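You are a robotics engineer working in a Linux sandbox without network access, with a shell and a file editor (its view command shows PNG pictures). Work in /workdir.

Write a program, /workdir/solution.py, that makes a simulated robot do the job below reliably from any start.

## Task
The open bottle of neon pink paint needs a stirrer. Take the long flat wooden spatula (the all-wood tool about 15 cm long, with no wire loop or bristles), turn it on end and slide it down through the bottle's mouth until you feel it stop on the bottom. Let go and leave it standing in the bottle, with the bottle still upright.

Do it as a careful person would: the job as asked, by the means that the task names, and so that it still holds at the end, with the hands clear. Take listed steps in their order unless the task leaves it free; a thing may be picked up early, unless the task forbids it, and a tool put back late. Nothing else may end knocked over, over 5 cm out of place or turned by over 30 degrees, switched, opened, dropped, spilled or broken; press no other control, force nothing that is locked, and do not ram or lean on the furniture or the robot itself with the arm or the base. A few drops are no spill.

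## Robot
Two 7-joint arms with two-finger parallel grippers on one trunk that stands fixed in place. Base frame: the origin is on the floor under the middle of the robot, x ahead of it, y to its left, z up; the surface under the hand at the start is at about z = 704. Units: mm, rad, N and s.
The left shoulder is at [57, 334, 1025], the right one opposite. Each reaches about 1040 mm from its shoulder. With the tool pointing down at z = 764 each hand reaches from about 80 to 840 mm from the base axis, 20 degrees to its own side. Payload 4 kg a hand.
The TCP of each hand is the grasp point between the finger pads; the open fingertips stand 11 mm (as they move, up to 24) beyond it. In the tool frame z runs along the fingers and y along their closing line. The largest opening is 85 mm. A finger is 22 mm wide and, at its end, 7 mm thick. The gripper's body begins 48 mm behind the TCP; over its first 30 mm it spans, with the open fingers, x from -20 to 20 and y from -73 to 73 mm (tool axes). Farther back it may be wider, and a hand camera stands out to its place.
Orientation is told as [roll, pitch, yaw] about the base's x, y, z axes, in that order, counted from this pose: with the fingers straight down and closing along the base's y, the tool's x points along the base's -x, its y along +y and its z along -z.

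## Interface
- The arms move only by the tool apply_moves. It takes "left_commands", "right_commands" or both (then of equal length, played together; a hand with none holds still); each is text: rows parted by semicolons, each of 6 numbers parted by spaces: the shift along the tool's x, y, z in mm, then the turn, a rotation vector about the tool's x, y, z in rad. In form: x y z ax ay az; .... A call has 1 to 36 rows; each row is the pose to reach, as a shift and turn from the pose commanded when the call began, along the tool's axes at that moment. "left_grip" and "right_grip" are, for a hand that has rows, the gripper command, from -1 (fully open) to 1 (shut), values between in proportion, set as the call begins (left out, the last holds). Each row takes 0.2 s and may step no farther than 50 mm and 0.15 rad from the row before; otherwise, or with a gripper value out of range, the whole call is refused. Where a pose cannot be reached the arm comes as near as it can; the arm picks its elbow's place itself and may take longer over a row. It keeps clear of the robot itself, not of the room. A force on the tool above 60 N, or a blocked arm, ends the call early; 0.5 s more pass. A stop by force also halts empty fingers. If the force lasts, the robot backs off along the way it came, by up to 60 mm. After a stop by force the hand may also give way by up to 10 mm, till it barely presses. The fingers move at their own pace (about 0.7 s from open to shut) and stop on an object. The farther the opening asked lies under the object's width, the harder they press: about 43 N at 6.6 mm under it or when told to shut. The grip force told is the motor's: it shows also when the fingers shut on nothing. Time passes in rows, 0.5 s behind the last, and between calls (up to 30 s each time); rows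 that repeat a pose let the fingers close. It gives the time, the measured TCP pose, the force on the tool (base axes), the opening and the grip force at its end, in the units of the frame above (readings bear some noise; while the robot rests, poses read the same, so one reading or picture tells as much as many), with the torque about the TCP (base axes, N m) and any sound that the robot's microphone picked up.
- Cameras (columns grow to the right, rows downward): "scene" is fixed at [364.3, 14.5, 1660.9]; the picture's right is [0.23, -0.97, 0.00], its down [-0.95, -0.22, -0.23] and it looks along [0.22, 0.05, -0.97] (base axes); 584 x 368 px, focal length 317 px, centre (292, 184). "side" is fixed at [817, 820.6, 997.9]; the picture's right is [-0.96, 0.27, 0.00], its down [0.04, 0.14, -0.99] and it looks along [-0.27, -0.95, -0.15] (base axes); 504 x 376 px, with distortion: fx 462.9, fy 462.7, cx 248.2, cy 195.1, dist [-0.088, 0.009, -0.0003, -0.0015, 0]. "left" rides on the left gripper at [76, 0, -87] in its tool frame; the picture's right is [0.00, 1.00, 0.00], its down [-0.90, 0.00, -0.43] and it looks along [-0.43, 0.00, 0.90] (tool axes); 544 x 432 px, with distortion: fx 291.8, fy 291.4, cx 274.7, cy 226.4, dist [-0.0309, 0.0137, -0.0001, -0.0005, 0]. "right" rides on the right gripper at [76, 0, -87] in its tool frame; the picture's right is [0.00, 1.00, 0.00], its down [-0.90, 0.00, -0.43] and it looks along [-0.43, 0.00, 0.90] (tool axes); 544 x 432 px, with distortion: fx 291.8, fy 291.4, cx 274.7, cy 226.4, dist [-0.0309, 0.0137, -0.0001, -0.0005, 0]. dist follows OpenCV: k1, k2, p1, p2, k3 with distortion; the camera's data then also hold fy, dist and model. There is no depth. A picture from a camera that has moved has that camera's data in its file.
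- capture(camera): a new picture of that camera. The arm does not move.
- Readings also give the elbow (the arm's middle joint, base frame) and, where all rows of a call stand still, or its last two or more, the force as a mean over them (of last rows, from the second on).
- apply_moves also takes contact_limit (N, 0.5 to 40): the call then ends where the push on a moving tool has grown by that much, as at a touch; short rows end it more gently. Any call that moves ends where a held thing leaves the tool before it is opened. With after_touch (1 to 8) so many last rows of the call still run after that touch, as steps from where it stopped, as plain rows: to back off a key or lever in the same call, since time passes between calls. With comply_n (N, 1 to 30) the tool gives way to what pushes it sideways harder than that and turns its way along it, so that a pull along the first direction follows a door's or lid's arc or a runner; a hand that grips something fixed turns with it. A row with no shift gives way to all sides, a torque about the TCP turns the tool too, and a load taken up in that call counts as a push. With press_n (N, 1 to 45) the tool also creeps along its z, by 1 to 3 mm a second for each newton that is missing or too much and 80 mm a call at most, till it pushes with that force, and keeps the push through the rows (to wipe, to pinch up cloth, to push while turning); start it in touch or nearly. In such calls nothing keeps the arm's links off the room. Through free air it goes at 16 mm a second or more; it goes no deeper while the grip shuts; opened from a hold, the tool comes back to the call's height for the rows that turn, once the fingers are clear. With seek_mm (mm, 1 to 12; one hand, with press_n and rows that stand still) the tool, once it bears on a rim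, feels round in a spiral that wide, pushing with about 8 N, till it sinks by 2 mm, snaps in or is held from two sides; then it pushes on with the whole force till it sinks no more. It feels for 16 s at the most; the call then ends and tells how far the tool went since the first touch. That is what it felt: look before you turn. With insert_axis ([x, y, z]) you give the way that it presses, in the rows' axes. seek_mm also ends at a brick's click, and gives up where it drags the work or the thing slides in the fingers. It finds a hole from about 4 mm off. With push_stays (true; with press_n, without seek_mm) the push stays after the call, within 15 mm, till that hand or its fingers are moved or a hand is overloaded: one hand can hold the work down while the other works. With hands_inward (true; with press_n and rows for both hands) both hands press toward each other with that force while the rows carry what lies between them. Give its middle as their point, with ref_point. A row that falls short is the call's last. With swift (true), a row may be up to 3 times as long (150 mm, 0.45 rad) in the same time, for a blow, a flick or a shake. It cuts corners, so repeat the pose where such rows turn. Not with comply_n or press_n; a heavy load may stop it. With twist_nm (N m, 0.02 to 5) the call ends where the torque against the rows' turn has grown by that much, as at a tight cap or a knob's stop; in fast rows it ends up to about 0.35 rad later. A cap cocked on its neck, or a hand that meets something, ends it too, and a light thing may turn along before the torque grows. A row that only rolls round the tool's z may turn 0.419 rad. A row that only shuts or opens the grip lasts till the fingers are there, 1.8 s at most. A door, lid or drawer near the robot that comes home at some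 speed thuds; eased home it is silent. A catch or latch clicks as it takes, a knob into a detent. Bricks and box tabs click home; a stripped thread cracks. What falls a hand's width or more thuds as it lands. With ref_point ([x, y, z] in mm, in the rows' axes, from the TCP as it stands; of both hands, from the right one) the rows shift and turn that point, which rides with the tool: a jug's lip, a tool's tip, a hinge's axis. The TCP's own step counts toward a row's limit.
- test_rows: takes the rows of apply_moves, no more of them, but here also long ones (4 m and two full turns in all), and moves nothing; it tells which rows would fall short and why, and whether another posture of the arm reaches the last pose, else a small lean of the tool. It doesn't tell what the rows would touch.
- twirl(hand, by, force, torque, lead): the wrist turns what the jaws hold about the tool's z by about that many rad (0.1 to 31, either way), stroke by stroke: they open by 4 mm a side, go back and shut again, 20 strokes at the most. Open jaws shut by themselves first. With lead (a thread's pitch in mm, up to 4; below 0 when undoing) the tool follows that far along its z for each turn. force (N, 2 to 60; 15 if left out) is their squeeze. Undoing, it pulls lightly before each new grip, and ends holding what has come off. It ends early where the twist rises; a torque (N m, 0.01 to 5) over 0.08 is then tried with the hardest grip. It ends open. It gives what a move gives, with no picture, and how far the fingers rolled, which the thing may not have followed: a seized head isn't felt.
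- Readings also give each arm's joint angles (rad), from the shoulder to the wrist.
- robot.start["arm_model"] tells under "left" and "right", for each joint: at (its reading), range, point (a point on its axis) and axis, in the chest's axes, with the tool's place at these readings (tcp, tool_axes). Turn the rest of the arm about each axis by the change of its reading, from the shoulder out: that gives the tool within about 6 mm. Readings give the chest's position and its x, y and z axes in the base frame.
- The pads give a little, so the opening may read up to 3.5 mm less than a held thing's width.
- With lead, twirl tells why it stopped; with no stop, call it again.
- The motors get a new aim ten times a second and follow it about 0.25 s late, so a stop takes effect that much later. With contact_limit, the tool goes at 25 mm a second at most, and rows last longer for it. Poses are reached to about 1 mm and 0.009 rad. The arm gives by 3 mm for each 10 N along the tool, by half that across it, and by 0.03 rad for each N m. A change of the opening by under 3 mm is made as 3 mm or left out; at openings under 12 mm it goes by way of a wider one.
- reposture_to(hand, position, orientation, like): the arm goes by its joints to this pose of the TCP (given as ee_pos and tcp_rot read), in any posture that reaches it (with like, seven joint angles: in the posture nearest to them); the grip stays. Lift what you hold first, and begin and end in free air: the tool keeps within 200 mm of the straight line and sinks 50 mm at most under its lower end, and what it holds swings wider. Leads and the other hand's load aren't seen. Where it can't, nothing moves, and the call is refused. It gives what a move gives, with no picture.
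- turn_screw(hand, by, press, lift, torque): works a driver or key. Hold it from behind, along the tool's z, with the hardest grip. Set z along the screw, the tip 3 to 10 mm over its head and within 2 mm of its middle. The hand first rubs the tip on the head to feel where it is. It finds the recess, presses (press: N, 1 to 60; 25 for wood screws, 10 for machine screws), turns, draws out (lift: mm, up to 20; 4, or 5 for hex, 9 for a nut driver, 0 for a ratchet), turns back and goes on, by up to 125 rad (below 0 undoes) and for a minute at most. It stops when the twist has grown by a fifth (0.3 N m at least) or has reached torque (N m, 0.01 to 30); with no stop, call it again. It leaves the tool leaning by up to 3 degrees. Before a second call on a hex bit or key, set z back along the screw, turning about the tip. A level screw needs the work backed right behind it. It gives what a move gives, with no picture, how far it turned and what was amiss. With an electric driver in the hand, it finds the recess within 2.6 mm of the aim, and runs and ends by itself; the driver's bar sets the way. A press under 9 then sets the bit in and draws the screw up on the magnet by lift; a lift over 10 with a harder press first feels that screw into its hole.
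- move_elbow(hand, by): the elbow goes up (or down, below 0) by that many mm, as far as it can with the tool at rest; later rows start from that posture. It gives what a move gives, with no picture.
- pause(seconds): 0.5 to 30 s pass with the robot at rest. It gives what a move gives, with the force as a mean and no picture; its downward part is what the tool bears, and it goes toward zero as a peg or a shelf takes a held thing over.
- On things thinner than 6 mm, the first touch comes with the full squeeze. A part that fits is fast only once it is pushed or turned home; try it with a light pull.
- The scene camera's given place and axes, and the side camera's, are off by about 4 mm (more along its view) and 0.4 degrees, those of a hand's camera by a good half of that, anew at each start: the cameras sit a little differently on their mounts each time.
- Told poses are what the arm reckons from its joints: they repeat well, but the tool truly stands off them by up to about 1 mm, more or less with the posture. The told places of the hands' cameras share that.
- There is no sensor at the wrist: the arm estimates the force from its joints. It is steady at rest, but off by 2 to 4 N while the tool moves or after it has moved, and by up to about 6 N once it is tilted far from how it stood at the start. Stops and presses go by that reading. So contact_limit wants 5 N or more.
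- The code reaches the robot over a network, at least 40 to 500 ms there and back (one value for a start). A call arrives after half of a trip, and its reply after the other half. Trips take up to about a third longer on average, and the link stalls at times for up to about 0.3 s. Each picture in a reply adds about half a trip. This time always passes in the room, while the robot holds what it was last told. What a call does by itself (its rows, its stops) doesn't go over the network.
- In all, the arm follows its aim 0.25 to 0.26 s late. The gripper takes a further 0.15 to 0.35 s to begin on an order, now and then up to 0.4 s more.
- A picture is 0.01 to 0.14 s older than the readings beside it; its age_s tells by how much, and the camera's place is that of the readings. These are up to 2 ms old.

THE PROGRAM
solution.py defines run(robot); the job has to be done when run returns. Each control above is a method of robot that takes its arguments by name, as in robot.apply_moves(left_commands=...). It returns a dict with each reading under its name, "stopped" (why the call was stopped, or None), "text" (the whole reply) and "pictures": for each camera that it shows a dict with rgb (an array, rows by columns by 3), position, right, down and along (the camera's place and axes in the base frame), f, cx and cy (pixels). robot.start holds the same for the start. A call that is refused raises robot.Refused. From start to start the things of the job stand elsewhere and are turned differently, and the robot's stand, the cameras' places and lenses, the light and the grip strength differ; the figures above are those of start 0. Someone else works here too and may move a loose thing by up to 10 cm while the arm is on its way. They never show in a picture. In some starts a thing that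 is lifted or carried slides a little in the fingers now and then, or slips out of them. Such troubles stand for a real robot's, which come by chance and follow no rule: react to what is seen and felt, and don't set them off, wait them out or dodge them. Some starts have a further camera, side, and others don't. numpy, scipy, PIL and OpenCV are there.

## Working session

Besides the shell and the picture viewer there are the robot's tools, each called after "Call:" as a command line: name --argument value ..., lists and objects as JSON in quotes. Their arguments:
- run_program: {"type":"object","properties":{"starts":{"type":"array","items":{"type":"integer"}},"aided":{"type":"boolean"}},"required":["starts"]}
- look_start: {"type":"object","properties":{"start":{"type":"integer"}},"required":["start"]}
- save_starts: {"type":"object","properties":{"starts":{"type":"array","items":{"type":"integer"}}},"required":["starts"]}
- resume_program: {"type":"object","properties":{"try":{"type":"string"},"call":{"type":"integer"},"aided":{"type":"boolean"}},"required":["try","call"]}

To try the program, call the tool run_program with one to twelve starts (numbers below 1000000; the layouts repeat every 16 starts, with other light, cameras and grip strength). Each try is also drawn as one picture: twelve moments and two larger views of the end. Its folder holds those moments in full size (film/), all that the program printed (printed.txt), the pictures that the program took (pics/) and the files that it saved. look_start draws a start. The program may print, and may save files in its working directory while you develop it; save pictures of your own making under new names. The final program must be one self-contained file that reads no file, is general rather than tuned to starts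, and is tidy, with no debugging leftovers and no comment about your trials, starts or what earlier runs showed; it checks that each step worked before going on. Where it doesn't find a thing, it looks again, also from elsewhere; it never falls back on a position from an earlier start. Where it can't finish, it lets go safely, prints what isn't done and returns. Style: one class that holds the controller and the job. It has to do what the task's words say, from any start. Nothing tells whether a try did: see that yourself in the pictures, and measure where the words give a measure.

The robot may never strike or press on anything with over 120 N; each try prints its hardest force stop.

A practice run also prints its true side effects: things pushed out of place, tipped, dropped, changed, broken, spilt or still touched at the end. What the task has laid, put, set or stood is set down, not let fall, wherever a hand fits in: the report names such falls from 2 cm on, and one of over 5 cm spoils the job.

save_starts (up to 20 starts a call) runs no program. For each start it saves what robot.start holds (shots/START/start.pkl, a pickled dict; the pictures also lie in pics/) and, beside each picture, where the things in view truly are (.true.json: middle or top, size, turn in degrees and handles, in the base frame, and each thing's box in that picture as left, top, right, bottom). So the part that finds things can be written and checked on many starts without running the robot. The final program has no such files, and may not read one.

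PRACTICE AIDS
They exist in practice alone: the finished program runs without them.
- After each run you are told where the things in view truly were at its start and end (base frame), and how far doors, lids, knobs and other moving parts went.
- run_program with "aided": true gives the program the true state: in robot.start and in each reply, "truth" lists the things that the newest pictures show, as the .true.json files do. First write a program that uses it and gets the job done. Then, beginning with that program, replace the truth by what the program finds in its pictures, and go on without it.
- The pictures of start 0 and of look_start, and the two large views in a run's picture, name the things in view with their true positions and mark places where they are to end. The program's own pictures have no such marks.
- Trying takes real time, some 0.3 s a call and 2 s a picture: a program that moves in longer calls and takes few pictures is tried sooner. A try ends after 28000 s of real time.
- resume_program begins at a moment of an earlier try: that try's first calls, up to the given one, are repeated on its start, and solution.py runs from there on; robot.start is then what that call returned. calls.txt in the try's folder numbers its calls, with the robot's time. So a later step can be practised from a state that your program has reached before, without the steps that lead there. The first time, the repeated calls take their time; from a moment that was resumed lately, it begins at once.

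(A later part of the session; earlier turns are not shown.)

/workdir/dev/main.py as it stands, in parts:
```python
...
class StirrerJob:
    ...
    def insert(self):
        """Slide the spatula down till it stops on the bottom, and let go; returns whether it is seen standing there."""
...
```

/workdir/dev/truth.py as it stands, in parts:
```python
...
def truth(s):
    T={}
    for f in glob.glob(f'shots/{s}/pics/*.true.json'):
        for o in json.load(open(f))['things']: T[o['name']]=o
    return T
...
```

Call:
run_program --starts '[20,21,22,24,25,27,28,29,30,42]' --aided true

```text
start 20: the program ran to its end; ended at 97 s after 48 calls; force stops 0; side effects: none; picture: runs/017_start20/film.png
truly, at the start (base frame, mm): wooden modelling spatula middle [805.0, 257.0, 783.0], turned 167.0 degrees; pink paint top [550.0, 107.0, 708.0], turned -96.0 degrees; dry clay scrap middle [760.0, 441.0, 777.0], turned 135.0 degrees; dry clay scrap middle [760.0, 423.0, 773.0], turned -155.0 degrees; dry clay scrap middle [766.0, 449.0, 769.0], turned 132.0 degrees; dry clay scrap middle [763.0, 436.0, 762.0], turned 163.0 degrees; dry clay scrap middle [783.0, 451.0, 777.0], turned 108.0 degrees; dry clay scrap middle [775.0, 405.0, 772.0], turned -115.0 degrees; dry clay scrap middle [768.0, 415.0, 762.0], turned -148.0 degrees; dry clay scrap middle [786.0, 433.0, 774.0], turned -61.0 degrees; dry clay scrap middle [777.0, 453.0, 762.0], turned 109.0 degrees; flat wooden stick middle [801.0, 429.0, 788.0], turned 22.0 degrees; dry clay scrap middle [789.0, 402.0, 778.0], turned -14.0 degrees; dry clay scrap middle [789.0, 459.0, 768.0], turned 86.0 degrees; dry clay scrap middle [788.0, 430.0, 762.0], turned -100.0 degrees; dry clay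 scrap middle [800.0, 458.0, 776.0], turned 31.0 degrees
truly, at the end (base frame, mm): wooden modelling spatula middle [547.0, 114.0, 782.0], turned 115.0 degrees; pink paint top [550.0, 107.0, 708.0], turned -96.0 degrees; crimson paint cap middle [690.0, -393.0, 894.0], turned -90.0 degrees; crimson paint bottle middle [690.0, -393.0, 821.0], turned -90.0 degrees; brown jar lid middle [634.0, -593.0, 772.0], turned -90.0 degrees; neon yellow paint cap middle [722.0, -317.0, 854.0], turned -90.0 degrees; neon pink paint cap middle [450.0, -180.0, 715.0], turned -90.0 degrees; fixative spray button middle [762.0, -394.0, 902.0], slid to -0.0 (shut 0.0, open 3.0); brown slip jar middle [634.0, -593.0, 740.0], turned -90.0 degrees; blue paint tube middle [690.0, -256.0, 813.0], turned -98.0 degrees; neon yellow paint bottle middle [722.0, -317.0, 800.0], turned -90.0 degrees; white eraser middle [445.0, -728.0, 710.0], turned 5.0 degrees; fixative spray middle [762.0, -394.0, 814.0], turned -98.0 degrees; purple pastel block middle [505.0, -730.0, 713.0], turned -10.0 degrees
truly, parts that move: fixative spray button slides from 0 (shut) to 3 (open) mm: -0 at the start, -0 to -0 on the way, -0 at the end; turntable plate turns from 0 (shut) to 360 (open) degrees: -0 at the start, -0.1 to -0 on the way, -0.1 at the end
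The spatula is no longer where it was.
The spatula stands in the bottle.

start 21: the program ran to its end; ended at 113 s after 58 calls; force stops 0; side effects: none; picture: runs/017_start21/film.png
truly, at the start (base frame, mm): wooden modelling spatula middle [715.0, 154.0, 783.0], turned -69.0 degrees; pink paint top [604.0, -92.0, 708.0], turned -115.0 degrees; neon pink paint bottle middle [604.0, -92.0, 766.0], turned -115.0 degrees; turntable plate middle [778.0, 147.0, 772.0], turned to -0.0 degrees (shut 0.0, open 360.0); blue paint tube middle [640.0, -306.0, 813.0], turned -98.0 degrees; lime pencil middle [715.0, -160.0, 803.0], turned 0.0 degrees; white tissue ball middle [645.0, -242.0, 770.0], turned -90.0 degrees; dark purple paint cap middle [735.0, -280.0, 845.0], turned -90.0 degrees; glue cap middle [748.0, -218.0, 825.0], turned -90.0 degrees; neon yellow paint cap middle [672.0, -367.0, 854.0], turned -90.0 degrees; black pastel box middle [698.0, -213.0, 770.0], turned -78.0 degrees; clay scrap tub middle [738.0, 380.0, 766.0], turned -90.0 degrees; neon pink paint cap middle [400.0, -230.0, 715.0], turned -90.0 degrees; blue tube's cap middle [640.0, -306.0, 752.0], turned -98.0 degrees; small glue bottle middle [748.0, -218.0, 782.0], turned -90.0 degrees; crimson paint cap middle [640.0, -443.0, 894.0], turned -90.0 degrees
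truly, at the end (base frame, mm): wooden modelling spatula middle [597.0, -90.0, 782.0], turned 152.0 degrees; pink paint top [603.0, -92.0, 708.0], turned -115.0 degrees; crimson paint cap middle [640.0, -443.0, 894.0], turned -90.0 degrees; crimson paint bottle middle [640.0, -443.0, 821.0], turned -90.0 degrees; neon yellow paint cap middle [672.0, -367.0, 854.0], turned -90.0 degrees; fixative spray button middle [712.0, -444.0, 902.0], slid to -0.0 (shut 0.0, open 3.0); blue paint tube middle [640.0, -306.0, 813.0], turned -98.0 degrees; neon pink paint cap middle [400.0, -230.0, 715.0], turned -90.0 degrees; neon yellow paint bottle middle [672.0, -367.0, 800.0], turned -90.0 degrees; brown jar lid middle [584.0, -643.0, 772.0], turned -90.0 degrees; fixative spray middle [712.0, -444.0, 814.0], turned -98.0 degrees; blue tube's cap middle [640.0, -306.0, 752.0], turned -98.0 degrees; brown slip jar middle [584.0, -643.0, 740.0], turned -90.0 degrees; white tissue ball middle [645.0, -242.0, 770.0], turned -90.0 degrees; dark purple paint cap middle [735.0, -280.0, 845.0], turned -90.0 degrees; frosted can cap middle [794.0, -346.0, 901.0], turned -90.0 degrees
truly, parts that move: turntable plate turns from 0 (shut) to 360 (open) degrees: -0 at the start, -0.1 to 0.4 on the way, 0.4 at the end; fixative spray button slides from 0 (shut) to 3 (open) mm: -0 at the start, -0 to -0 on the way, -0 at the end; palette lid turns from 0 (shut) to 178 (open) degrees: -0 at the start, -0 to -0 on the way, -0 at the end
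The spatula stands in the bottle.

start 22: the program ran to its end; ended at 285 s after 139 calls; force stops 0; side effects: none; picture: runs/017_start22/film.png
truly, at the start (base frame, mm): wooden modelling spatula middle [936.0, 87.0, 783.0], turned 32.0 degrees; pink paint top [653.0, -11.0, 708.0], turned 174.0 degrees; neon pink paint cap middle [500.0, -280.0, 715.0], turned -90.0 degrees; dry clay scrap middle [810.0, 323.0, 773.0], turned -155.0 degrees; dry clay scrap middle [810.0, 341.0, 777.0], turned 135.0 degrees; dry clay scrap middle [825.0, 305.0, 772.0], turned -115.0 degrees; dry clay scrap middle [813.0, 336.0, 762.0], turned 163.0 degrees; dry clay scrap middle [818.0, 315.0, 762.0], turned -148.0 degrees; dry clay scrap middle [816.0, 349.0, 769.0], turned 132.0 degrees; neon pink paint bottle middle [653.0, -11.0, 766.0], turned 174.0 degrees; dry clay scrap middle [839.0, 302.0, 778.0], turned -14.0 degrees; dry clay scrap middle [833.0, 351.0, 777.0], turned 108.0 degrees; dry clay scrap middle [836.0, 333.0, 774.0], turned -61.0 degrees; flat wooden stick middle [851.0, 329.0, 788.0], turned 22.0 degrees; dry clay scrap middle [827.0, 353.0, 762.0], turned 109.0 degrees; dry clay scrap middle [852.0, 303.0, 771.0], turned -58.0 degrees
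truly, at the end (base frame, mm): wooden modelling spatula middle [657.0, -19.0, 782.0], turned -31.0 degrees; pink paint top [653.0, -11.0, 708.0], turned 174.0 degrees; neon pink paint cap middle [500.0, -280.0, 715.0], turned -90.0 degrees; crimson paint cap middle [740.0, -493.0, 894.0], turned -90.0 degrees; crimson paint bottle middle [740.0, -493.0, 821.0], turned -90.0 degrees; neon yellow paint cap middle [772.0, -417.0, 854.0], turned -90.0 degrees; blue paint tube middle [740.0, -356.0, 813.0], turned -98.0 degrees
truly, parts that move: turntable plate turns from 0 (shut) to 360 (open) degrees: -0 at the start, -1.1 to -0 on the way, -0.1 at the end; mist bottle button slides from 0 (shut) to 6 (open) mm: -0 at the start, -0 to -0 on the way, -0 at the end
The spatula is no longer where it was.
Trouble: the spatula is not in the fingers
Trouble: the spatula is not in the fingers
Trouble: the spatula is not in the fingers
The spatula stands in the bottle.

start 24: the program ran to its end; ended at 119 s after 68 calls; force stops 0; side effects: none; picture: runs/017_start24/film.png
truly, at the start (base frame, mm): wooden modelling spatula middle [744.0, 88.0, 783.0], turned -48.0 degrees; pink paint top [535.0, -138.0, 708.0], turned 159.0 degrees; blue paint tube middle [690.0, -356.0, 813.0], turned -98.0 degrees; white tissue ball middle [695.0, -292.0, 770.0], turned -90.0 degrees; neon pink paint bottle middle [535.0, -138.0, 766.0], turned 159.0 degrees; neon yellow paint cap middle [722.0, -417.0, 854.0], turned -90.0 degrees; blue tube's cap middle [690.0, -356.0, 752.0], turned -98.0 degrees; black pastel box middle [748.0, -263.0, 770.0], turned -78.0 degrees; dark purple paint cap middle [785.0, -330.0, 845.0], turned -90.0 degrees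; neon pink paint cap middle [450.0, -280.0, 715.0], turned -90.0 degrees; lime pencil middle [765.0, -210.0, 803.0], turned 0.0 degrees; glue cap middle [798.0, -268.0, 825.0], turned -90.0 degrees; neon yellow paint bottle middle [722.0, -417.0, 800.0], turned -90.0 degrees; crimson paint cap middle [690.0, -493.0, 894.0], turned -90.0 degrees; dark purple paint bottle middle [785.0, -330.0, 794.0], turned -90.0 degrees; small glue bottle middle [798.0, -268.0, 782.0], turned -90.0 degrees
truly, at the end (base frame, mm): wooden modelling spatula middle [528.0, -139.0, 782.0], turned -176.0 degrees; pink paint top [535.0, -138.0, 708.0], turned 159.0 degrees; crimson paint cap middle [690.0, -493.0, 894.0], turned -90.0 degrees; neon pink paint cap middle [450.0, -280.0, 715.0], turned -90.0 degrees; crimson paint bottle middle [690.0, -493.0, 821.0], turned -90.0 degrees; neon yellow paint cap middle [722.0, -417.0, 854.0], turned -90.0 degrees; blue paint tube middle [690.0, -356.0, 813.0], turned -98.0 degrees; fixative spray button middle [762.0, -494.0, 902.0], slid to -0.0 (shut 0.0, open 3.0); neon yellow paint bottle middle [722.0, -417.0, 800.0], turned -90.0 degrees; blue tube's cap middle [690.0, -356.0, 752.0], turned -98.0 degrees; neon pink paint bottle middle [535.0, -138.0, 766.0], turned 159.0 degrees; white tissue ball middle [695.0, -292.0, 770.0], turned -90.0 degrees; brown jar lid middle [634.0, -693.0, 772.0], turned -90.0 degrees; fixative spray middle [762.0, -494.0, 814.0], turned -98.0 degrees
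truly, parts that move: fixative spray button slides from 0 (shut) to 3 (open) mm: -0 at the start, -0 to -0 on the way, -0 at the end; turntable plate turns from 0 (shut) to 360 (open) degrees: -0 at the start, -0 to 0.5 on the way, 0.4 at the end; palette lid turns from 0 (shut) to 178 (open) degrees: -0 at the start, -0 to -0 on the way, -0 at the end
The spatula is no longer where it was.
The spatula stands in the bottle.

start 25: the program ran to its end; ended at 133 s after 62 calls; force stops 0; side effects: none; picture: runs/017_start25/film.png
truly, at the start (base frame, mm): wooden modelling spatula middle [815.0, 122.0, 783.0], turned 22.0 degrees; pink paint top [419.0, 41.0, 708.0], turned -67.0 degrees; lime pencil middle [715.0, -160.0, 803.0], turned 0.0 degrees; white tissue ball middle [645.0, -242.0, 770.0], turned -90.0 degrees; blue paint tube middle [640.0, -306.0, 813.0], turned -98.0 degrees; glue cap middle [748.0, -218.0, 825.0], turned -90.0 degrees; dry clay scrap middle [710.0, 373.0, 773.0], turned -155.0 degrees; dry clay scrap middle [710.0, 391.0, 777.0], turned 135.0 degrees; black pastel box middle [698.0, -213.0, 770.0], turned -78.0 degrees; dark purple paint cap middle [735.0, -280.0, 845.0], turned -90.0 degrees; dry clay scrap middle [725.0, 355.0, 772.0], turned -115.0 degrees; dry clay scrap middle [716.0, 399.0, 769.0], turned 132.0 degrees; dry clay scrap middle [739.0, 352.0, 778.0], turned -14.0 degrees; dry clay scrap middle [718.0, 365.0, 762.0], turned -148.0 degrees; dry clay scrap middle [713.0, 386.0, 762.0], turned 163.0 degrees; flat wooden stick middle [751.0, 379.0, 788.0], turned 22.0 degrees
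truly, at the end (base frame, mm): wooden modelling spatula middle [411.0, 39.0, 783.0], turned -178.0 degrees; pink paint top [419.0, 41.0, 708.0], turned -66.0 degrees; crimson paint cap middle [640.0, -443.0, 894.0], turned -90.0 degrees; crimson paint bottle middle [640.0, -443.0, 821.0], turned -90.0 degrees; neon yellow paint cap middle [672.0, -367.0, 854.0], turned -90.0 degrees; fixative spray button middle [712.0, -444.0, 902.0], slid to -0.0 (shut 0.0, open 3.0); blue paint tube middle [640.0, -306.0, 813.0], turned -98.0 degrees; neon pink paint cap middle [400.0, -230.0, 715.0], turned -90.0 degrees; neon yellow paint bottle middle [672.0, -367.0, 800.0], turned -90.0 degrees; brown jar lid middle [584.0, -643.0, 772.0], turned -90.0 degrees; fixative spray middle [712.0, -444.0, 814.0], turned -98.0 degrees; blue tube's cap middle [640.0, -306.0, 752.0], turned -98.0 degrees; brown slip jar middle [584.0, -643.0, 740.0], turned -90.0 degrees; dry clay scrap middle [710.0, 391.0, 777.0], turned 135.0 degrees; white tissue ball middle [645.0, -242.0, 770.0], turned -90.0 degrees; dry clay scrap middle [710.0, 373.0, 773.0], turned -155.0 degrees
truly, parts that move: fixative spray button slides from 0 (shut) to 3 (open) mm: -0 at the start, -0 to -0 on the way, -0 at the end; turntable plate turns from 0 (shut) to 360 (open) degrees: -0 at the start, -0.3 to 0.5 on the way, -0.3 at the end
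The spatula stands in the bottle.

start 27: the program ran to its end; ended at 193 s after 90 calls; force stops 0; side effects: none; picture: runs/017_start27/film.png
truly, at the start (base frame, mm): wooden modelling spatula middle [798.0, 215.0, 783.0], turned -54.0 degrees; pink paint top [375.0, -73.0, 708.0], turned -66.0 degrees; dry clay scrap middle [710.0, 373.0, 773.0], turned -155.0 degrees; dry clay scrap middle [725.0, 355.0, 772.0], turned -115.0 degrees; dry clay scrap middle [739.0, 352.0, 778.0], turned -14.0 degrees; dry clay scrap middle [710.0, 391.0, 777.0], turned 135.0 degrees; dry clay scrap middle [718.0, 365.0, 762.0], turned -148.0 degrees; white tissue ball middle [645.0, -242.0, 770.0], turned -90.0 degrees; blue paint tube middle [640.0, -306.0, 813.0], turned -98.0 degrees; lime pencil middle [715.0, -160.0, 803.0], turned 0.0 degrees; dry clay scrap middle [713.0, 386.0, 762.0], turned 163.0 degrees; flat wooden stick middle [751.0, 379.0, 788.0], turned 22.0 degrees; dry clay scrap middle [716.0, 399.0, 769.0], turned 132.0 degrees; neon pink paint bottle middle [375.0, -73.0, 766.0], turned -66.0 degrees; dry clay scrap middle [736.0, 383.0, 774.0], turned -61.0 degrees; dry clay scrap middle [733.0, 401.0, 777.0], turned 108.0 degrees
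truly, at the end (base frame, mm): wooden modelling spatula middle [372.0, -65.0, 782.0], turned 102.0 degrees; pink paint top [375.0, -73.0, 708.0], turned -66.0 degrees; crimson paint cap middle [640.0, -443.0, 894.0], turned -90.0 degrees; crimson paint bottle middle [640.0, -443.0, 821.0], turned -90.0 degrees; neon yellow paint cap middle [672.0, -367.0, 854.0], turned -90.0 degrees; fixative spray button middle [712.0, -444.0, 902.0], slid to -0.0 (shut 0.0, open 3.0); blue paint tube middle [640.0, -306.0, 813.0], turned -98.0 degrees; neon pink paint cap middle [400.0, -230.0, 715.0], turned -90.0 degrees; neon yellow paint bottle middle [672.0, -367.0, 800.0], turned -90.0 degrees; brown jar lid middle [584.0, -643.0, 772.0], turned -90.0 degrees; fixative spray middle [712.0, -444.0, 814.0], turned -98.0 degrees; brown slip jar middle [584.0, -643.0, 740.0], turned -90.0 degrees; dry clay scrap middle [710.0, 391.0, 777.0], turned 135.0 degrees; white tissue ball middle [645.0, -242.0, 770.0], turned -90.0 degrees; dry clay scrap middle [710.0, 373.0, 773.0], turned -155.0 degrees; dry clay scrap middle [716.0, 399.0, 769.0], turned 132.0 degrees
truly, parts that move: fixative spray button slides from 0 (shut) to 3 (open) mm: -0 at the start, -0 to -0 on the way, -0 at the end; turntable plate turns from 0 (shut) to 360 (open) degrees: -0 at the start, -0.5 to -0 on the way, -0.4 at the end
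The spatula is no longer where it was.
The spatula stands in the bottle.

start 28: the program ran to its end; ended at 137 s after 66 calls; force stops 0; side effects: none; picture: runs/017_start28/film.png
truly, at the start (base frame, mm): wooden modelling spatula middle [811.0, 113.0, 783.0], turned -31.0 degrees; pink paint top [356.0, -15.0, 708.0], turned 104.0 degrees; neon pink paint cap middle [450.0, -230.0, 715.0], turned -90.0 degrees; blue paint tube middle [690.0, -306.0, 813.0], turned -98.0 degrees; white tissue ball middle [695.0, -242.0, 770.0], turned -90.0 degrees; lime pencil middle [765.0, -160.0, 803.0], turned 0.0 degrees; blue tube's cap middle [690.0, -306.0, 752.0], turned -98.0 degrees; black pastel box middle [748.0, -213.0, 770.0], turned -78.0 degrees; neon pink paint bottle middle [356.0, -15.0, 766.0], turned 104.0 degrees; dark purple paint cap middle [785.0, -280.0, 845.0], turned -90.0 degrees; crimson paint cap middle [690.0, -443.0, 894.0], turned -90.0 degrees; glue cap middle [798.0, -218.0, 825.0], turned -90.0 degrees; neon yellow paint bottle middle [722.0, -367.0, 800.0], turned -90.0 degrees; dark purple paint bottle middle [785.0, -280.0, 794.0], turned -90.0 degrees; small glue bottle middle [798.0, -218.0, 782.0], turned -90.0 degrees; crimson paint bottle middle [690.0, -443.0, 821.0], turned -90.0 degrees
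truly, at the end (base frame, mm): wooden modelling spatula middle [354.0, -7.0, 783.0], turned 115.0 degrees; pink paint top [356.0, -15.0, 708.0], turned 104.0 degrees; crimson paint cap middle [690.0, -443.0, 894.0], turned -90.0 degrees; neon pink paint cap middle [450.0, -230.0, 715.0], turned -90.0 degrees; crimson paint bottle middle [690.0, -443.0, 821.0], turned -90.0 degrees; neon yellow paint cap middle [722.0, -367.0, 854.0], turned -90.0 degrees; fixative spray button middle [762.0, -444.0, 902.0], slid to -0.0 (shut 0.0, open 3.0); blue paint tube middle [690.0, -306.0, 813.0], turned -98.0 degrees; brown jar lid middle [634.0, -643.0, 772.0], turned -90.0 degrees; neon yellow paint bottle middle [722.0, -367.0, 800.0], turned -90.0 degrees; blue tube's cap middle [690.0, -306.0, 752.0], turned -98.0 degrees; fixative spray middle [762.0, -444.0, 814.0], turned -98.0 degrees; brown slip jar middle [634.0, -643.0, 740.0], turned -90.0 degrees
truly, parts that move: fixative spray button slides from 0 (shut) to 3 (open) mm: -0 at the start, -0 to -0 on the way, -0 at the end; turntable plate turns from 0 (shut) to 360 (open) degrees: -0 at the start, -0.8 to -0 on the way, -0.8 at the end; palette lid turns from 0 (shut) to 178 (open) degrees: -0 at the start, -0 to -0 on the way, -0 at the end
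The spatula is no longer where it was.
The spatula stands in the bottle.

start 29: the program ran to its end; ended at 131 s after 72 calls; force stops 0; side effects: none; picture: runs/017_start29/film.png
truly, at the start (base frame, mm): wooden modelling spatula middle [818.0, 130.0, 783.0], turned 73.0 degrees; pink paint top [407.0, 32.0, 708.0], turned 66.0 degrees; neon pink paint cap middle [500.0, -280.0, 715.0], turned -90.0 degrees; neon pink paint bottle middle [407.0, 32.0, 766.0], turned 66.0 degrees; white tissue ball middle [745.0, -292.0, 770.0], turned -90.0 degrees; blue paint tube middle [740.0, -356.0, 813.0], turned -98.0 degrees; lime pencil middle [815.0, -210.0, 803.0], turned 0.0 degrees; black pastel box middle [798.0, -263.0, 770.0], turned -78.0 degrees; neon yellow paint cap middle [772.0, -417.0, 854.0], turned -90.0 degrees; glue cap middle [848.0, -268.0, 825.0], turned -90.0 degrees; dark purple paint cap middle [835.0, -330.0, 845.0], turned -90.0 degrees; neon yellow paint bottle middle [772.0, -417.0, 800.0], turned -90.0 degrees; small glue bottle middle [848.0, -268.0, 782.0], turned -90.0 degrees; dry clay scrap middle [810.0, 341.0, 777.0], turned 135.0 degrees; dark purple paint bottle middle [835.0, -330.0, 794.0], turned -90.0 degrees; crimson paint cap middle [740.0, -493.0, 894.0], turned -90.0 degrees
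truly, at the end (base frame, mm): wooden modelling spatula middle [400.0, 28.0, 783.0], turned -140.0 degrees; pink paint top [407.0, 32.0, 708.0], turned 66.0 degrees; neon pink paint cap middle [500.0, -280.0, 715.0], turned -90.0 degrees; crimson paint cap middle [740.0, -493.0, 894.0], turned -90.0 degrees; crimson paint bottle middle [740.0, -493.0, 821.0], turned -90.0 degrees; neon yellow paint cap middle [772.0, -417.0, 854.0], turned -90.0 degrees; blue paint tube middle [740.0, -356.0, 813.0], turned -98.0 degrees
truly, parts that move: turntable plate turns from 0 (shut) to 360 (open) degrees: -0 at the start, -0 to 0.1 on the way, -0 at the end
The spatula is no longer where it was.
The spatula stands in the bottle.

start 30: the program ran to its end; ended at 83 s after 40 calls; force stops 0; side effects: none; picture: runs/017_start30/film.png
truly, at the start (base frame, mm): wooden modelling spatula middle [805.0, 29.0, 783.0], turned 130.0 degrees; pink paint top [492.0, 64.0, 708.0], turned -148.0 degrees; neon pink paint bottle middle [492.0, 64.0, 766.0], turned -148.0 degrees; neon pink paint cap middle [450.0, -280.0, 715.0], turned -90.0 degrees; dry clay scrap middle [760.0, 324.0, 773.0], turned -155.0 degrees; dry clay scrap middle [760.0, 341.0, 777.0], turned 135.0 degrees; lime pencil middle [765.0, -210.0, 803.0], turned 0.0 degrees; white tissue ball middle [695.0, -292.0, 770.0], turned -90.0 degrees; dry clay scrap middle [775.0, 305.0, 772.0], turned -115.0 degrees; dry clay scrap middle [762.0, 336.0, 762.0], turned 163.0 degrees; dry clay scrap middle [766.0, 349.0, 769.0], turned 132.0 degrees; dry clay scrap middle [768.0, 315.0, 762.0], turned -148.0 degrees; dry clay scrap middle [789.0, 302.0, 778.0], turned -14.0 degrees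; dry clay scrap middle [782.0, 352.0, 777.0], turned 108.0 degrees; dry clay scrap middle [786.0, 333.0, 774.0], turned -61.0 degrees; black pastel box middle [748.0, -263.0, 770.0], turned -78.0 degrees
truly, at the end (base frame, mm): wooden modelling spatula middle [486.0, 59.0, 782.0], turned -137.0 degrees; pink paint top [492.0, 64.0, 708.0], turned -148.0 degrees; crimson paint cap middle [690.0, -493.0, 894.0], turned -90.0 degrees; neon pink paint cap middle [450.0, -280.0, 715.0], turned -90.0 degrees; crimson paint bottle middle [690.0, -493.0, 821.0], turned -90.0 degrees; neon yellow paint cap middle [722.0, -417.0, 854.0], turned -90.0 degrees; blue paint tube middle [690.0, -356.0, 813.0], turned -98.0 degrees; fixative spray button middle [762.0, -494.0, 902.0], slid to -0.0 (shut 0.0, open 3.0); neon yellow paint bottle middle [722.0, -417.0, 800.0], turned -90.0 degrees; blue tube's cap middle [690.0, -356.0, 752.0], turned -98.0 degrees; white tissue ball middle [695.0, -292.0, 770.0], turned -90.0 degrees; brown jar lid middle [634.0, -693.0, 772.0], turned -90.0 degrees; fixative spray middle [762.0, -494.0, 814.0], turned -98.0 degrees
truly, parts that move: fixative spray button slides from 0 (shut) to 3 (open) mm: -0 at the start, -0 to -0 on the way, -0 at the end; turntable plate turns from 0 (shut) to 360 (open) degrees: -0 at the start, -0 to 0.2 on the way, 0.2 at the end
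The spatula stands in the bottle.

start 42: the program ran to its end; ended at 134 s after 60 calls; force stops 0; side effects: none; picture: runs/017_start42/film.png
truly, at the start (base frame, mm): wooden modelling spatula middle [783.0, 264.0, 783.0], turned -87.0 degrees; pink paint top [434.0, -96.0, 708.0], turned 27.0 degrees; neon pink paint bottle middle [434.0, -96.0, 766.0], turned 27.0 degrees; neon pink paint cap middle [450.0, -180.0, 715.0], turned -90.0 degrees; white tissue ball middle [695.0, -192.0, 770.0], turned -90.0 degrees; blue paint tube middle [690.0, -256.0, 813.0], turned -98.0 degrees; lime pencil middle [765.0, -110.0, 803.0], turned 0.0 degrees; black pastel box middle [748.0, -163.0, 770.0], turned -78.0 degrees; glue cap middle [798.0, -168.0, 825.0], turned -90.0 degrees; dark purple paint cap middle [785.0, -230.0, 845.0], turned -90.0 degrees; neon yellow paint cap middle [722.0, -317.0, 854.0], turned -90.0 degrees; small glue bottle middle [798.0, -168.0, 782.0], turned -90.0 degrees; dark purple paint bottle middle [785.0, -230.0, 794.0], turned -90.0 degrees; neon yellow paint bottle middle [722.0, -317.0, 800.0], turned -90.0 degrees; crimson paint cap middle [690.0, -393.0, 894.0], turned -90.0 degrees; purple paint caddy middle [764.0, -261.0, 768.0], turned -90.0 degrees
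truly, at the end (base frame, mm): wooden modelling spatula middle [428.0, -101.0, 783.0], turned -119.0 degrees; pink paint top [434.0, -96.0, 708.0], turned 27.0 degrees; crimson paint cap middle [690.0, -393.0, 894.0], turned -90.0 degrees; crimson paint bottle middle [690.0, -393.0, 821.0], turned -90.0 degrees; brown jar lid middle [634.0, -593.0, 772.0], turned -90.0 degrees; neon yellow paint cap middle [722.0, -317.0, 854.0], turned -90.0 degrees; fixative spray button middle [762.0, -394.0, 902.0], slid to -0.0 (shut 0.0, open 3.0); neon pink paint cap middle [450.0, -180.0, 715.0], turned -90.0 degrees; brown slip jar middle [634.0, -593.0, 740.0], turned -90.0 degrees; blue paint tube middle [690.0, -256.0, 813.0], turned -98.0 degrees; neon yellow paint bottle middle [722.0, -317.0, 800.0], turned -90.0 degrees; neon pink paint bottle middle [434.0, -96.0, 766.0], turned 27.0 degrees; white eraser middle [445.0, -728.0, 710.0], turned 5.0 degrees; fixative spray middle [762.0, -394.0, 814.0], turned -98.0 degrees; purple pastel block middle [505.0, -730.0, 713.0], turned -10.0 degrees
truly, parts that move: fixative spray button slides from 0 (shut) to 3 (open) mm: -0 at the start, -0 to -0 on the way, -0 at the end; turntable plate turns from 0 (shut) to 360 (open) degrees: -0 at the start, -0.4 to 1 on the way, 1 at the end
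The spatula stands in the bottle.
```

```bash
cd /workdir; python dev/show.py runs/017_start22 | fold -w 250; python dev/show.py runs/017_start27 runs/017_start42 | fold -w 250
```

```text
== runs/017_start22
S:S936,87,783/32/0 | hover ('right', True, 12.0) [50. 0.] | R:S936,87,783/32/0 | -> centre [934.5 91.6 785. ] 0.57 | hover ('right', False, 45.0) [50. 0.] | R:S936,87,783/32/0 | -> centre [935.2 92.3 785. ] 0.58 | R:S872,125,783/51/0 | R:S872,125,783
/51/0 | R:S872,125,783/51/0 | R:S872,125,783/51/0 | -> centre [898.3 163.2 785. ] 0.46 | hover ('right', True, 12.0) [50. 0.] | R:S872,125,783/51/0 | -> centre [870. 129.4 785. ] 0.59 | hover ('right', False, 45.0) [50. 0.] | R:S872,125,783/51/0 | ->
 centre [870.3 130.3 785. ] 0.56 | R:S872,125,783/51/0 | -> centre [871.1 130.1 785. ] 0.61 | t59.7 STOP z779.4 touch | R:S870,126,812/49/0 | hold48.3 | held 0.671 [-0.3 2. ] [-4.5 0.1] | lay ([510., 28., 709.]), ([-0., -1., -0.]), on_edge=False) | S
:S510,19,763/89/8 | t77.0 STOP z705.4 touch | hover ('left', True, 12.0) [50. 0.] | L:S510,19,707/90/0 | -> centre [508.5 19.8 709. ] 0.9 | L:S510,19,707/90/0 | -> centre [508.4 16.8 709. ] 0.92 | t105.6 STOP z703.6 touch | t110.5 STOP z734.7  stoppe
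d in row 4 (left hand): the held thing left the tool; the commanded pose is now the measured one | TROUBLE the spatula is not in the fingers | S:S509,21,707/86/0 | hover ('right', True, 12.0) [50. 0.] | R:S509,21,707/86/0 | -> centre [504.1 23.6 709.
 ] 0.91 | hover ('left', True, 12.0) [50. 0.] | L:S509,21,707/86/0 | -> centre [506.9 20.7 709. ] 0.88 | L:S509,21,707/86/0 | -> centre [506.6 19.7 709. ] 0.91 | t151.8 STOP z703.6 touch | L:S508,21,737/87/0 | hold14.0 | held 0.874 [ 1.6 -0.9] [1.4 0
.1] | t161.2 STOP z1024.6  stopped in row 13 (left hand): the held thing left the tool; the commanded pose is now the measured one | TROUBLE the spatula is not in the fingers | S:S459,-5,707/107/0 | hover ('right', True, 12.0) [50. 0.] | R:S459,-5,70
7/107/0 | -> centre [454.7 -3.3 709. ] 0.92 | hover ('left', True, 12.0) [40. 0.] | L:S459,-5,707/107/0 | -> centre [457.7 -5.8 709. ] 0.91 | L:S459,-5,707/107/0 | -> centre [458.1 -7.1 709. ] 0.93 | t201.8 STOP z703.6 touch | L:S459,-5,737/107/0 | h
old13.7 | held 0.87 [ 1.7 -0.6] [1. 0.4] | t213.1 STOP z1033.  stopped in row 24 (left hand): the held thing left the tool; the commanded pose is now the measured one | TROUBLE the spatula is not in the fingers | S:S647,82,707/179/180 | hover ('left'
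, True, 12.0) [50. 0.] | L:S647,82,707/179/180 | -> centre [646.2 81.1 709. ] 0.89 | L:S647,82,707/179/180 | -> centre [647.9 81.1 709. ] 0.92 | t240.4 STOP z703.5 touch | L:S647,82,737/-180/180 | hold13.2 | held 0.846 [ 0. -1.7] [1.4 0.3] | test:l j
oint 7 at its end (1  | L:S647,29,924/83/86 | hold6.9 | held 0.774 [ 4.5 -0.9] [0.2 5.1] | L:S655,-16,917/-28/90 | hold7.6 | held 0.757 [ 4.6 -0.7] [0.5 4.6] | L:S655,-19,839/-19/90 | hold7.2 | inside 0.015 | mouth 0.323 | t270.9 STOP z850.5 touch | 
t273.1 STOP z850.3 touch | tip [652. -17.9 708. ] | L:S653,-17,783/-44/91 | hold7.4 | L:S657,-19,782/-31/94 | mouth 0.312
== runs/017_start27
S:S798,215,783/-54/0 | hover ('left', False, 45.0) [50. 0.] | L:S798,215,783/-54/0 | -> centre [800.3 215.5 785. ] 0.59 | L:S798,215,783/-54/0 | -> centre [800.8 214.2 785. ] 0.66 | t33.6 STOP z779.5 touch | L:S799,215,813/-55/0 | hold47.3 | held 0.6
76 [-1.7 0.9] [-1.2 -0.4] | lay ([455., 129., 709.]), ([-0.3, 0.9, -0. ]), on_edge=False) | S:S453,131,765/-71/3 | t50.3 STOP z704.6 touch | hover ('right', True, 12.0) [45. 0.] | R:S453,132,707/-71/0 | -> centre [453.7 131.1 709. ] 0.94 | R:S370,116
,707/-64/0 | -> centre [371.5 116.4 709. ] 0.91 | R:S370,116,707/-64/0 | -> centre [371.2 116. 709. ] 0.89 | hover ('right', False, 45.0) [30. 0.] | R:S370,116,707/-64/0 | -> centre [370.6 117.4 709. ] 0.95 | R:S370,116,707/-64/0 | -> centre [370. 11
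6.6 709. ] 0.94 | t97.7 STOP z704.4 touch | R:S369,116,737/-63/0 | hold44.2 | held 0.915 [-0.5 -0. ] [0.5 0.3] | lay ([495., 73., 709.]), ([ 0.3, -0.9, -0. ]), on_edge=False) | S:S494,74,766/110/0 | t120.5 STOP z705. touch | hover ('left', True, 12.0
) [50. 0.] | L:S495,74,707/110/0 | -> centre [495.1 73.2 709. ] 0.92 | L:S495,74,707/110/0 | -> centre [495.3 71.9 709. ] 0.93 | t147.9 STOP z703.6 touch | L:S495,73,737/109/0 | hold13.3 | held 0.862 [0.3 0.2] [-0.4 0.7] | L:S382,-29,931/157/90 | hol
d13.2 | held 0.785 [0.8 0.2] [-0. -0.3] | L:S374,-76,915/-120/89 | hold11.5 | held 0.788 [1.1 0.2] [-0.6 1.3] | L:S373,-77,840/-139/89 | hold12.0 | inside 0.015 | mouth 0.233 | t179.7 STOP z846.2 touch | t181.6 STOP z846.2 touch | tip [374.3 -76.2 70
7. ] | L:S374,-75,783/-117/89 | hold11.7 | L:S372,-65,782/102/95 | mouth 0.373
== runs/017_start42
S:S783,264,783/-87/0 | hover ('left', False, 45.0) [45. 12.] | L:S783,264,783/-87/0 | -> centre [783.7 268.6 785. ] 0.65 | L:S783,264,783/-87/0 | -> centre [783.7 265.8 785. ] 0.7 | t35.9 STOP z779.5 touch | t44.1 STOP z780.4 touch | L:S789,264,813/-
76/0 | hold41.8 | held 0.661 [1.2 0.4] [-0.6 1.7] | lay ([505., 240., 709.]), ([-0., 1., -0.]), on_edge=False) | S:S504,236,765/-91/0 | t61.6 STOP z705.4 touch | hover ('left', True, 12.0) [50. 0.] | L:S504,237,707/-91/0 | -> centre [505.7 232.8 709.
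 ] 0.9 | L:S504,237,707/-91/0 | -> centre [505.8 234.9 709. ] 0.94 | t89.6 STOP z703.6 touch | L:S504,237,737/-91/1 | hold10.1 | held 0.876 [ 1.3 -0.4] [ 1.2 -0.2] | L:S440,-42,927/-95/89 | hold9.5 | held 0.792 [ 3.1 -0.3] [0.6 1.3] | L:S433,-100,915
/-96/87 | hold9.5 | held 0.786 [ 2.3 -0.4] [0.8 1.6] | L:S431,-103,838/-93/88 | hold8.7 | inside 0.015 | mouth 0.322 | t120.0 STOP z848.6 touch | t122.0 STOP z848.6 touch | tip [ 433.9 -101.4 709.1] | L:S432,-99,783/-98/87 | hold9.2 | L:S428,-101,783
/-119/84 | mouth 0.306
```

View /workdir/runs/017_start22/film.png

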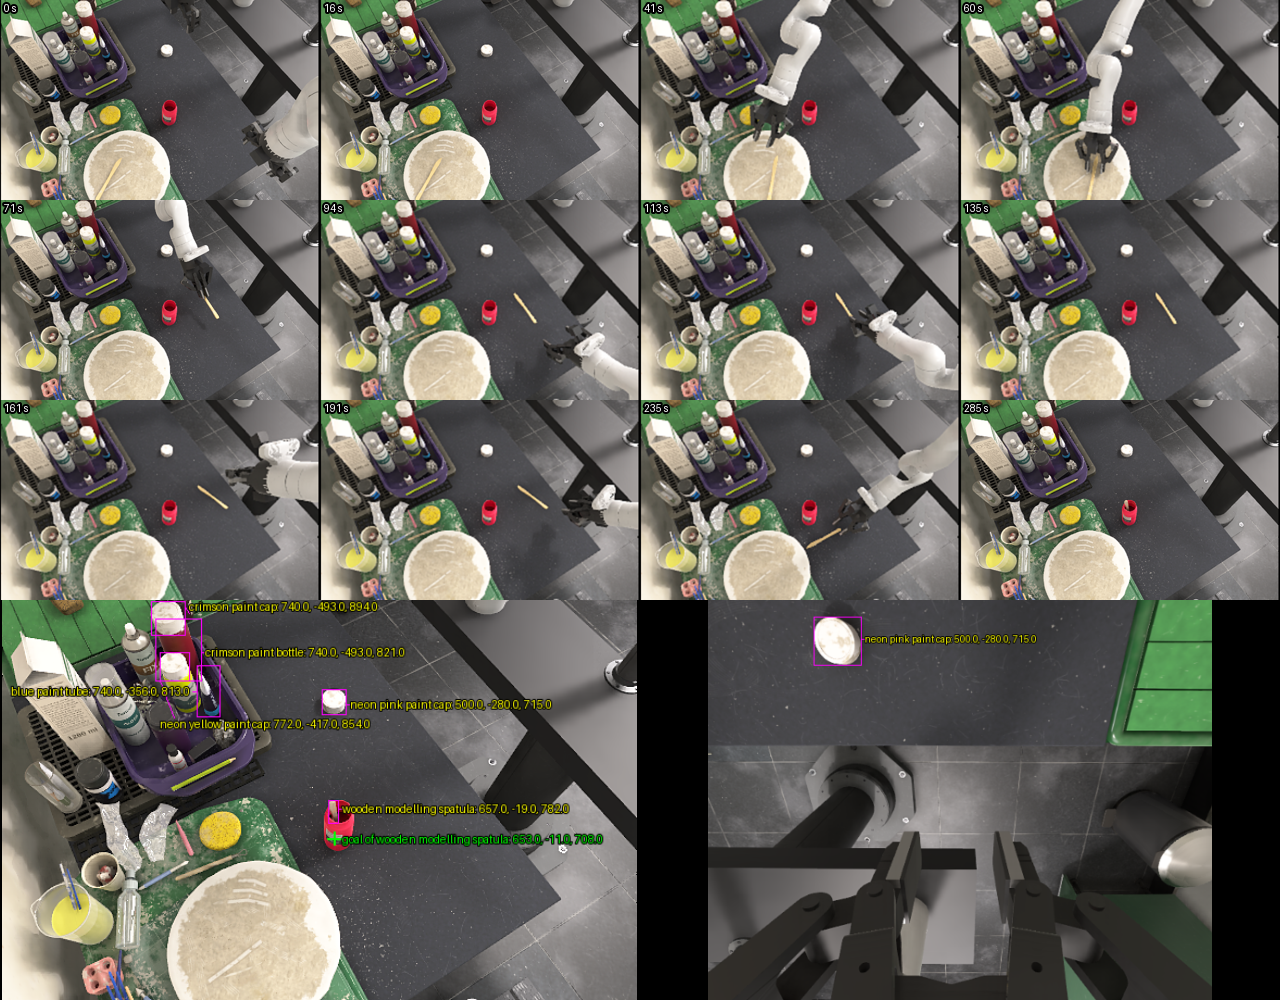

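```bash
cd /workdir; python - <<'E'
import json,glob,numpy as np
things={}
for s in range(0,16):
    plate=None; all_=[]
    for f in glob.glob(f'shots/{s}/pics/*.true.json'):
        d=json.load(open(f)); d=d if isinstance(d,list) else d.get('things',d)
        all_+=d
    plate=[t for t in all_ if t['name']=='turntable plate']
    if not plate: continue
    p=np.array(plate[0]['centre'])
    for t in all_:
        if 'centre' in t and not any(k in t['name'] for k in('scrap ','spatula','neon pink paint bottle')) or 'tub' in t['name']:
            if 'centre' not in t: continue
            rel=np.array(t['centre'])-[p[0],p[1],704]
            things[t['name']]=(rel,t.get('size'),t.get('yaw'),t.get('tilt'))
for n,(rel,size,yaw,tilt) in sorted(things.items(),key=lambda e:e[1][0][1]):
    if -620<rel[1]<420 and rel[0]<190 and n!='dry clay scrap': print(f'{n[:24]:24}',rel.astype(int),size,yaw,tilt)
E
```

```text
(no output)
```

```bash
cd /workdir; ls shots/0 shots/0/pics; head -c 900 shots/0/pics/*scene*.true.json; cat dev/truth.py | head -30
```

```text
shots/0:
pics
start.pkl

shots/0/pics:
000_left.json
000_left.png
000_left.true.json
000_right.json
000_right.png
000_right.true.json
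000_scene.json
000_scene.png
000_scene.true.json
000_side.json
000_side.png
000_side.true.json
{"time_s": 0.0, "things": [{"name": "wooden modelling spatula", "centre": [854.0, 115.0, 783.0], "size": [150.0, 14.0, 6.0], "yaw": -129.0, "tilt": 0, "foot_top_z": [780.0, 786.0], "box": [284, 74, 314, 110]}, {"name": "pink paint", "top": [465.0, 72.0, 708.0], "size": [34.0, 34.0], "yaw": -159.0}, {"name": "neon pink paint bottle", "centre": [465.0, 72.0, 766.0], "size": [52.0, 52.0, 125.0], "yaw": -159.0, "tilt": 0, "foot_top_z": [704.0, 829.0], "box": [271, 208, 291, 231]}, {"name": "blue paint tube", "centre": [690.0, -306.0, 813.0], "size": [43.0, 30.0, 128.0], "yaw": -98.0, "tilt": 180, "foot_top_z": [749.0, 877.0], "box": [426, 160, 446, 171]}, {"name": "dry clay scrap", "centre": [760.0, 373.0, 773.0], "size": [19.0, 17.0, 13.0], "yaw": -155.0, "tilt": 23, "foot_top_z": [763.0, 783.0]}, {"name": "neon pink paint cap", "centre": [450.0, -230.0, 715.0], "size": [50.0, 50.0, 22.0], import json,glob,pickle,numpy as np
def truth(s):
    T={}
    for f in glob.glob(f'shots/{s}/pics/*.true.json'):
        for o in json.load(open(f))['things']: T[o['name']]=o
    return T
def start(s): return pickle.load(open(f'shots/{s}/start.pkl','rb'))
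```

```bash
cd /workdir; python - <<'E'
import sys; sys.path.insert(0,'dev')
from truth import *
things={}
for s in range(0,56):
    T=truth(s)
    if 'neon pink paint cap' not in T: continue
    p=np.array(T['neon pink paint cap']['centre'])+[378,377,0]
    for n,t in T.items():
        if 'centre' in t and 'spatula' not in n and 'neon pink paint bottle' not in n:
            things[n]=(np.array(t['centre'])-[p[0],p[1],704],t.get('size'),t.get('yaw'),t.get('foot_top_z',[0,0])[1]-704)
for n,(rel,size,yaw,top) in sorted(things.items(),key=lambda e:e[1][0][1]):
    if -620<rel[1]<420 and rel[0]<190 and n!='dry clay scrap': print(f'{n[:24]:24}',rel.astype(int)[:2],[int(x) for x in size],yaw,'top',top)
E
```

```text
crimson paint cap        [-138 -590] [56, 56, 30] -90.0 top 205.0
crimson paint bottle     [-138 -590] [60, 60, 165] -90.0 top 200.0
neon yellow paint cap    [-106 -514] [49, 49, 24] -90.0 top 162.0
neon yellow paint bottle [-106 -514] [52, 52, 122] -90.0 top 157.0
purple paint caddy       [ -64 -458] [344, 232, 64] -90.0 top 96.0
blue paint tube          [-138 -453] [43, 30, 128] -98.0 top 173.0
blue tube's cap          [-138 -453] [31, 30, 25] -98.0 top 60.0
dark purple paint cap    [ -43 -427] [54, 54, 17] -90.0 top 150.0
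dark purple paint bottle [ -43 -427] [56, 56, 110] -90.0 top 145.0
white tissue ball        [-133 -389] [40, 42, 62] -90.0 top 97.0
neon pink paint cap      [-378 -377] [50, 50, 22] -90.0 top 22.0
glue cap                 [ -30 -365] [17, 17, 18] -90.0 top 130.0
small glue bottle        [ -30 -365] [24, 24, 86] -90.0 top 121.0
black pastel box         [ -80 -360] [22, 52, 62] -78.0 top 97.0
lime pencil              [ -63 -307] [130, 7, 7] 0.0 top 102.0Traceback (most recent call last):
  File "<stdin>", line 12, in <module>
TypeError: 'NoneType' object is not iterable
```

```bash
cd /workdir; python - <<'E'
import sys; sys.path.insert(0,'dev')
from truth import *
things={}
for s in range(0,56):
    T=truth(s)
    if 'neon pink paint cap' not in T: continue
    p=np.array(T['neon pink paint cap']['centre'])+[378,377,0]
    for n,t in T.items():
        if 'centre' in t and 'spatula' not in n and 'neon pink paint bottle' not in n:
            things[n]=(np.array(t['centre'])-[p[0],p[1],704],t.get('size') or [],t.get('yaw'),t.get('foot_top_z',[0,0])[1]-704)
for n,(rel,size,yaw,top) in sorted(things.items(),key=lambda e:e[1][0][1]):
    if -307<rel[1]<420 and rel[0]<190 and n!='dry clay scrap': print(f'{n[:24]:24}',rel.astype(int)[:2],[int(x) for x in size],yaw,'top',top)
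E
```

```text
round yellow sponge      [ -38 -225] [] None top -704
turntable plate          [0 0] [] None top -704
flat wooden stick        [-27 232] [90, 14, 2] 22.0 top 94.0
clay scrap tub           [-40 233] [87, 85, 52] -90.0 top 88.0
```

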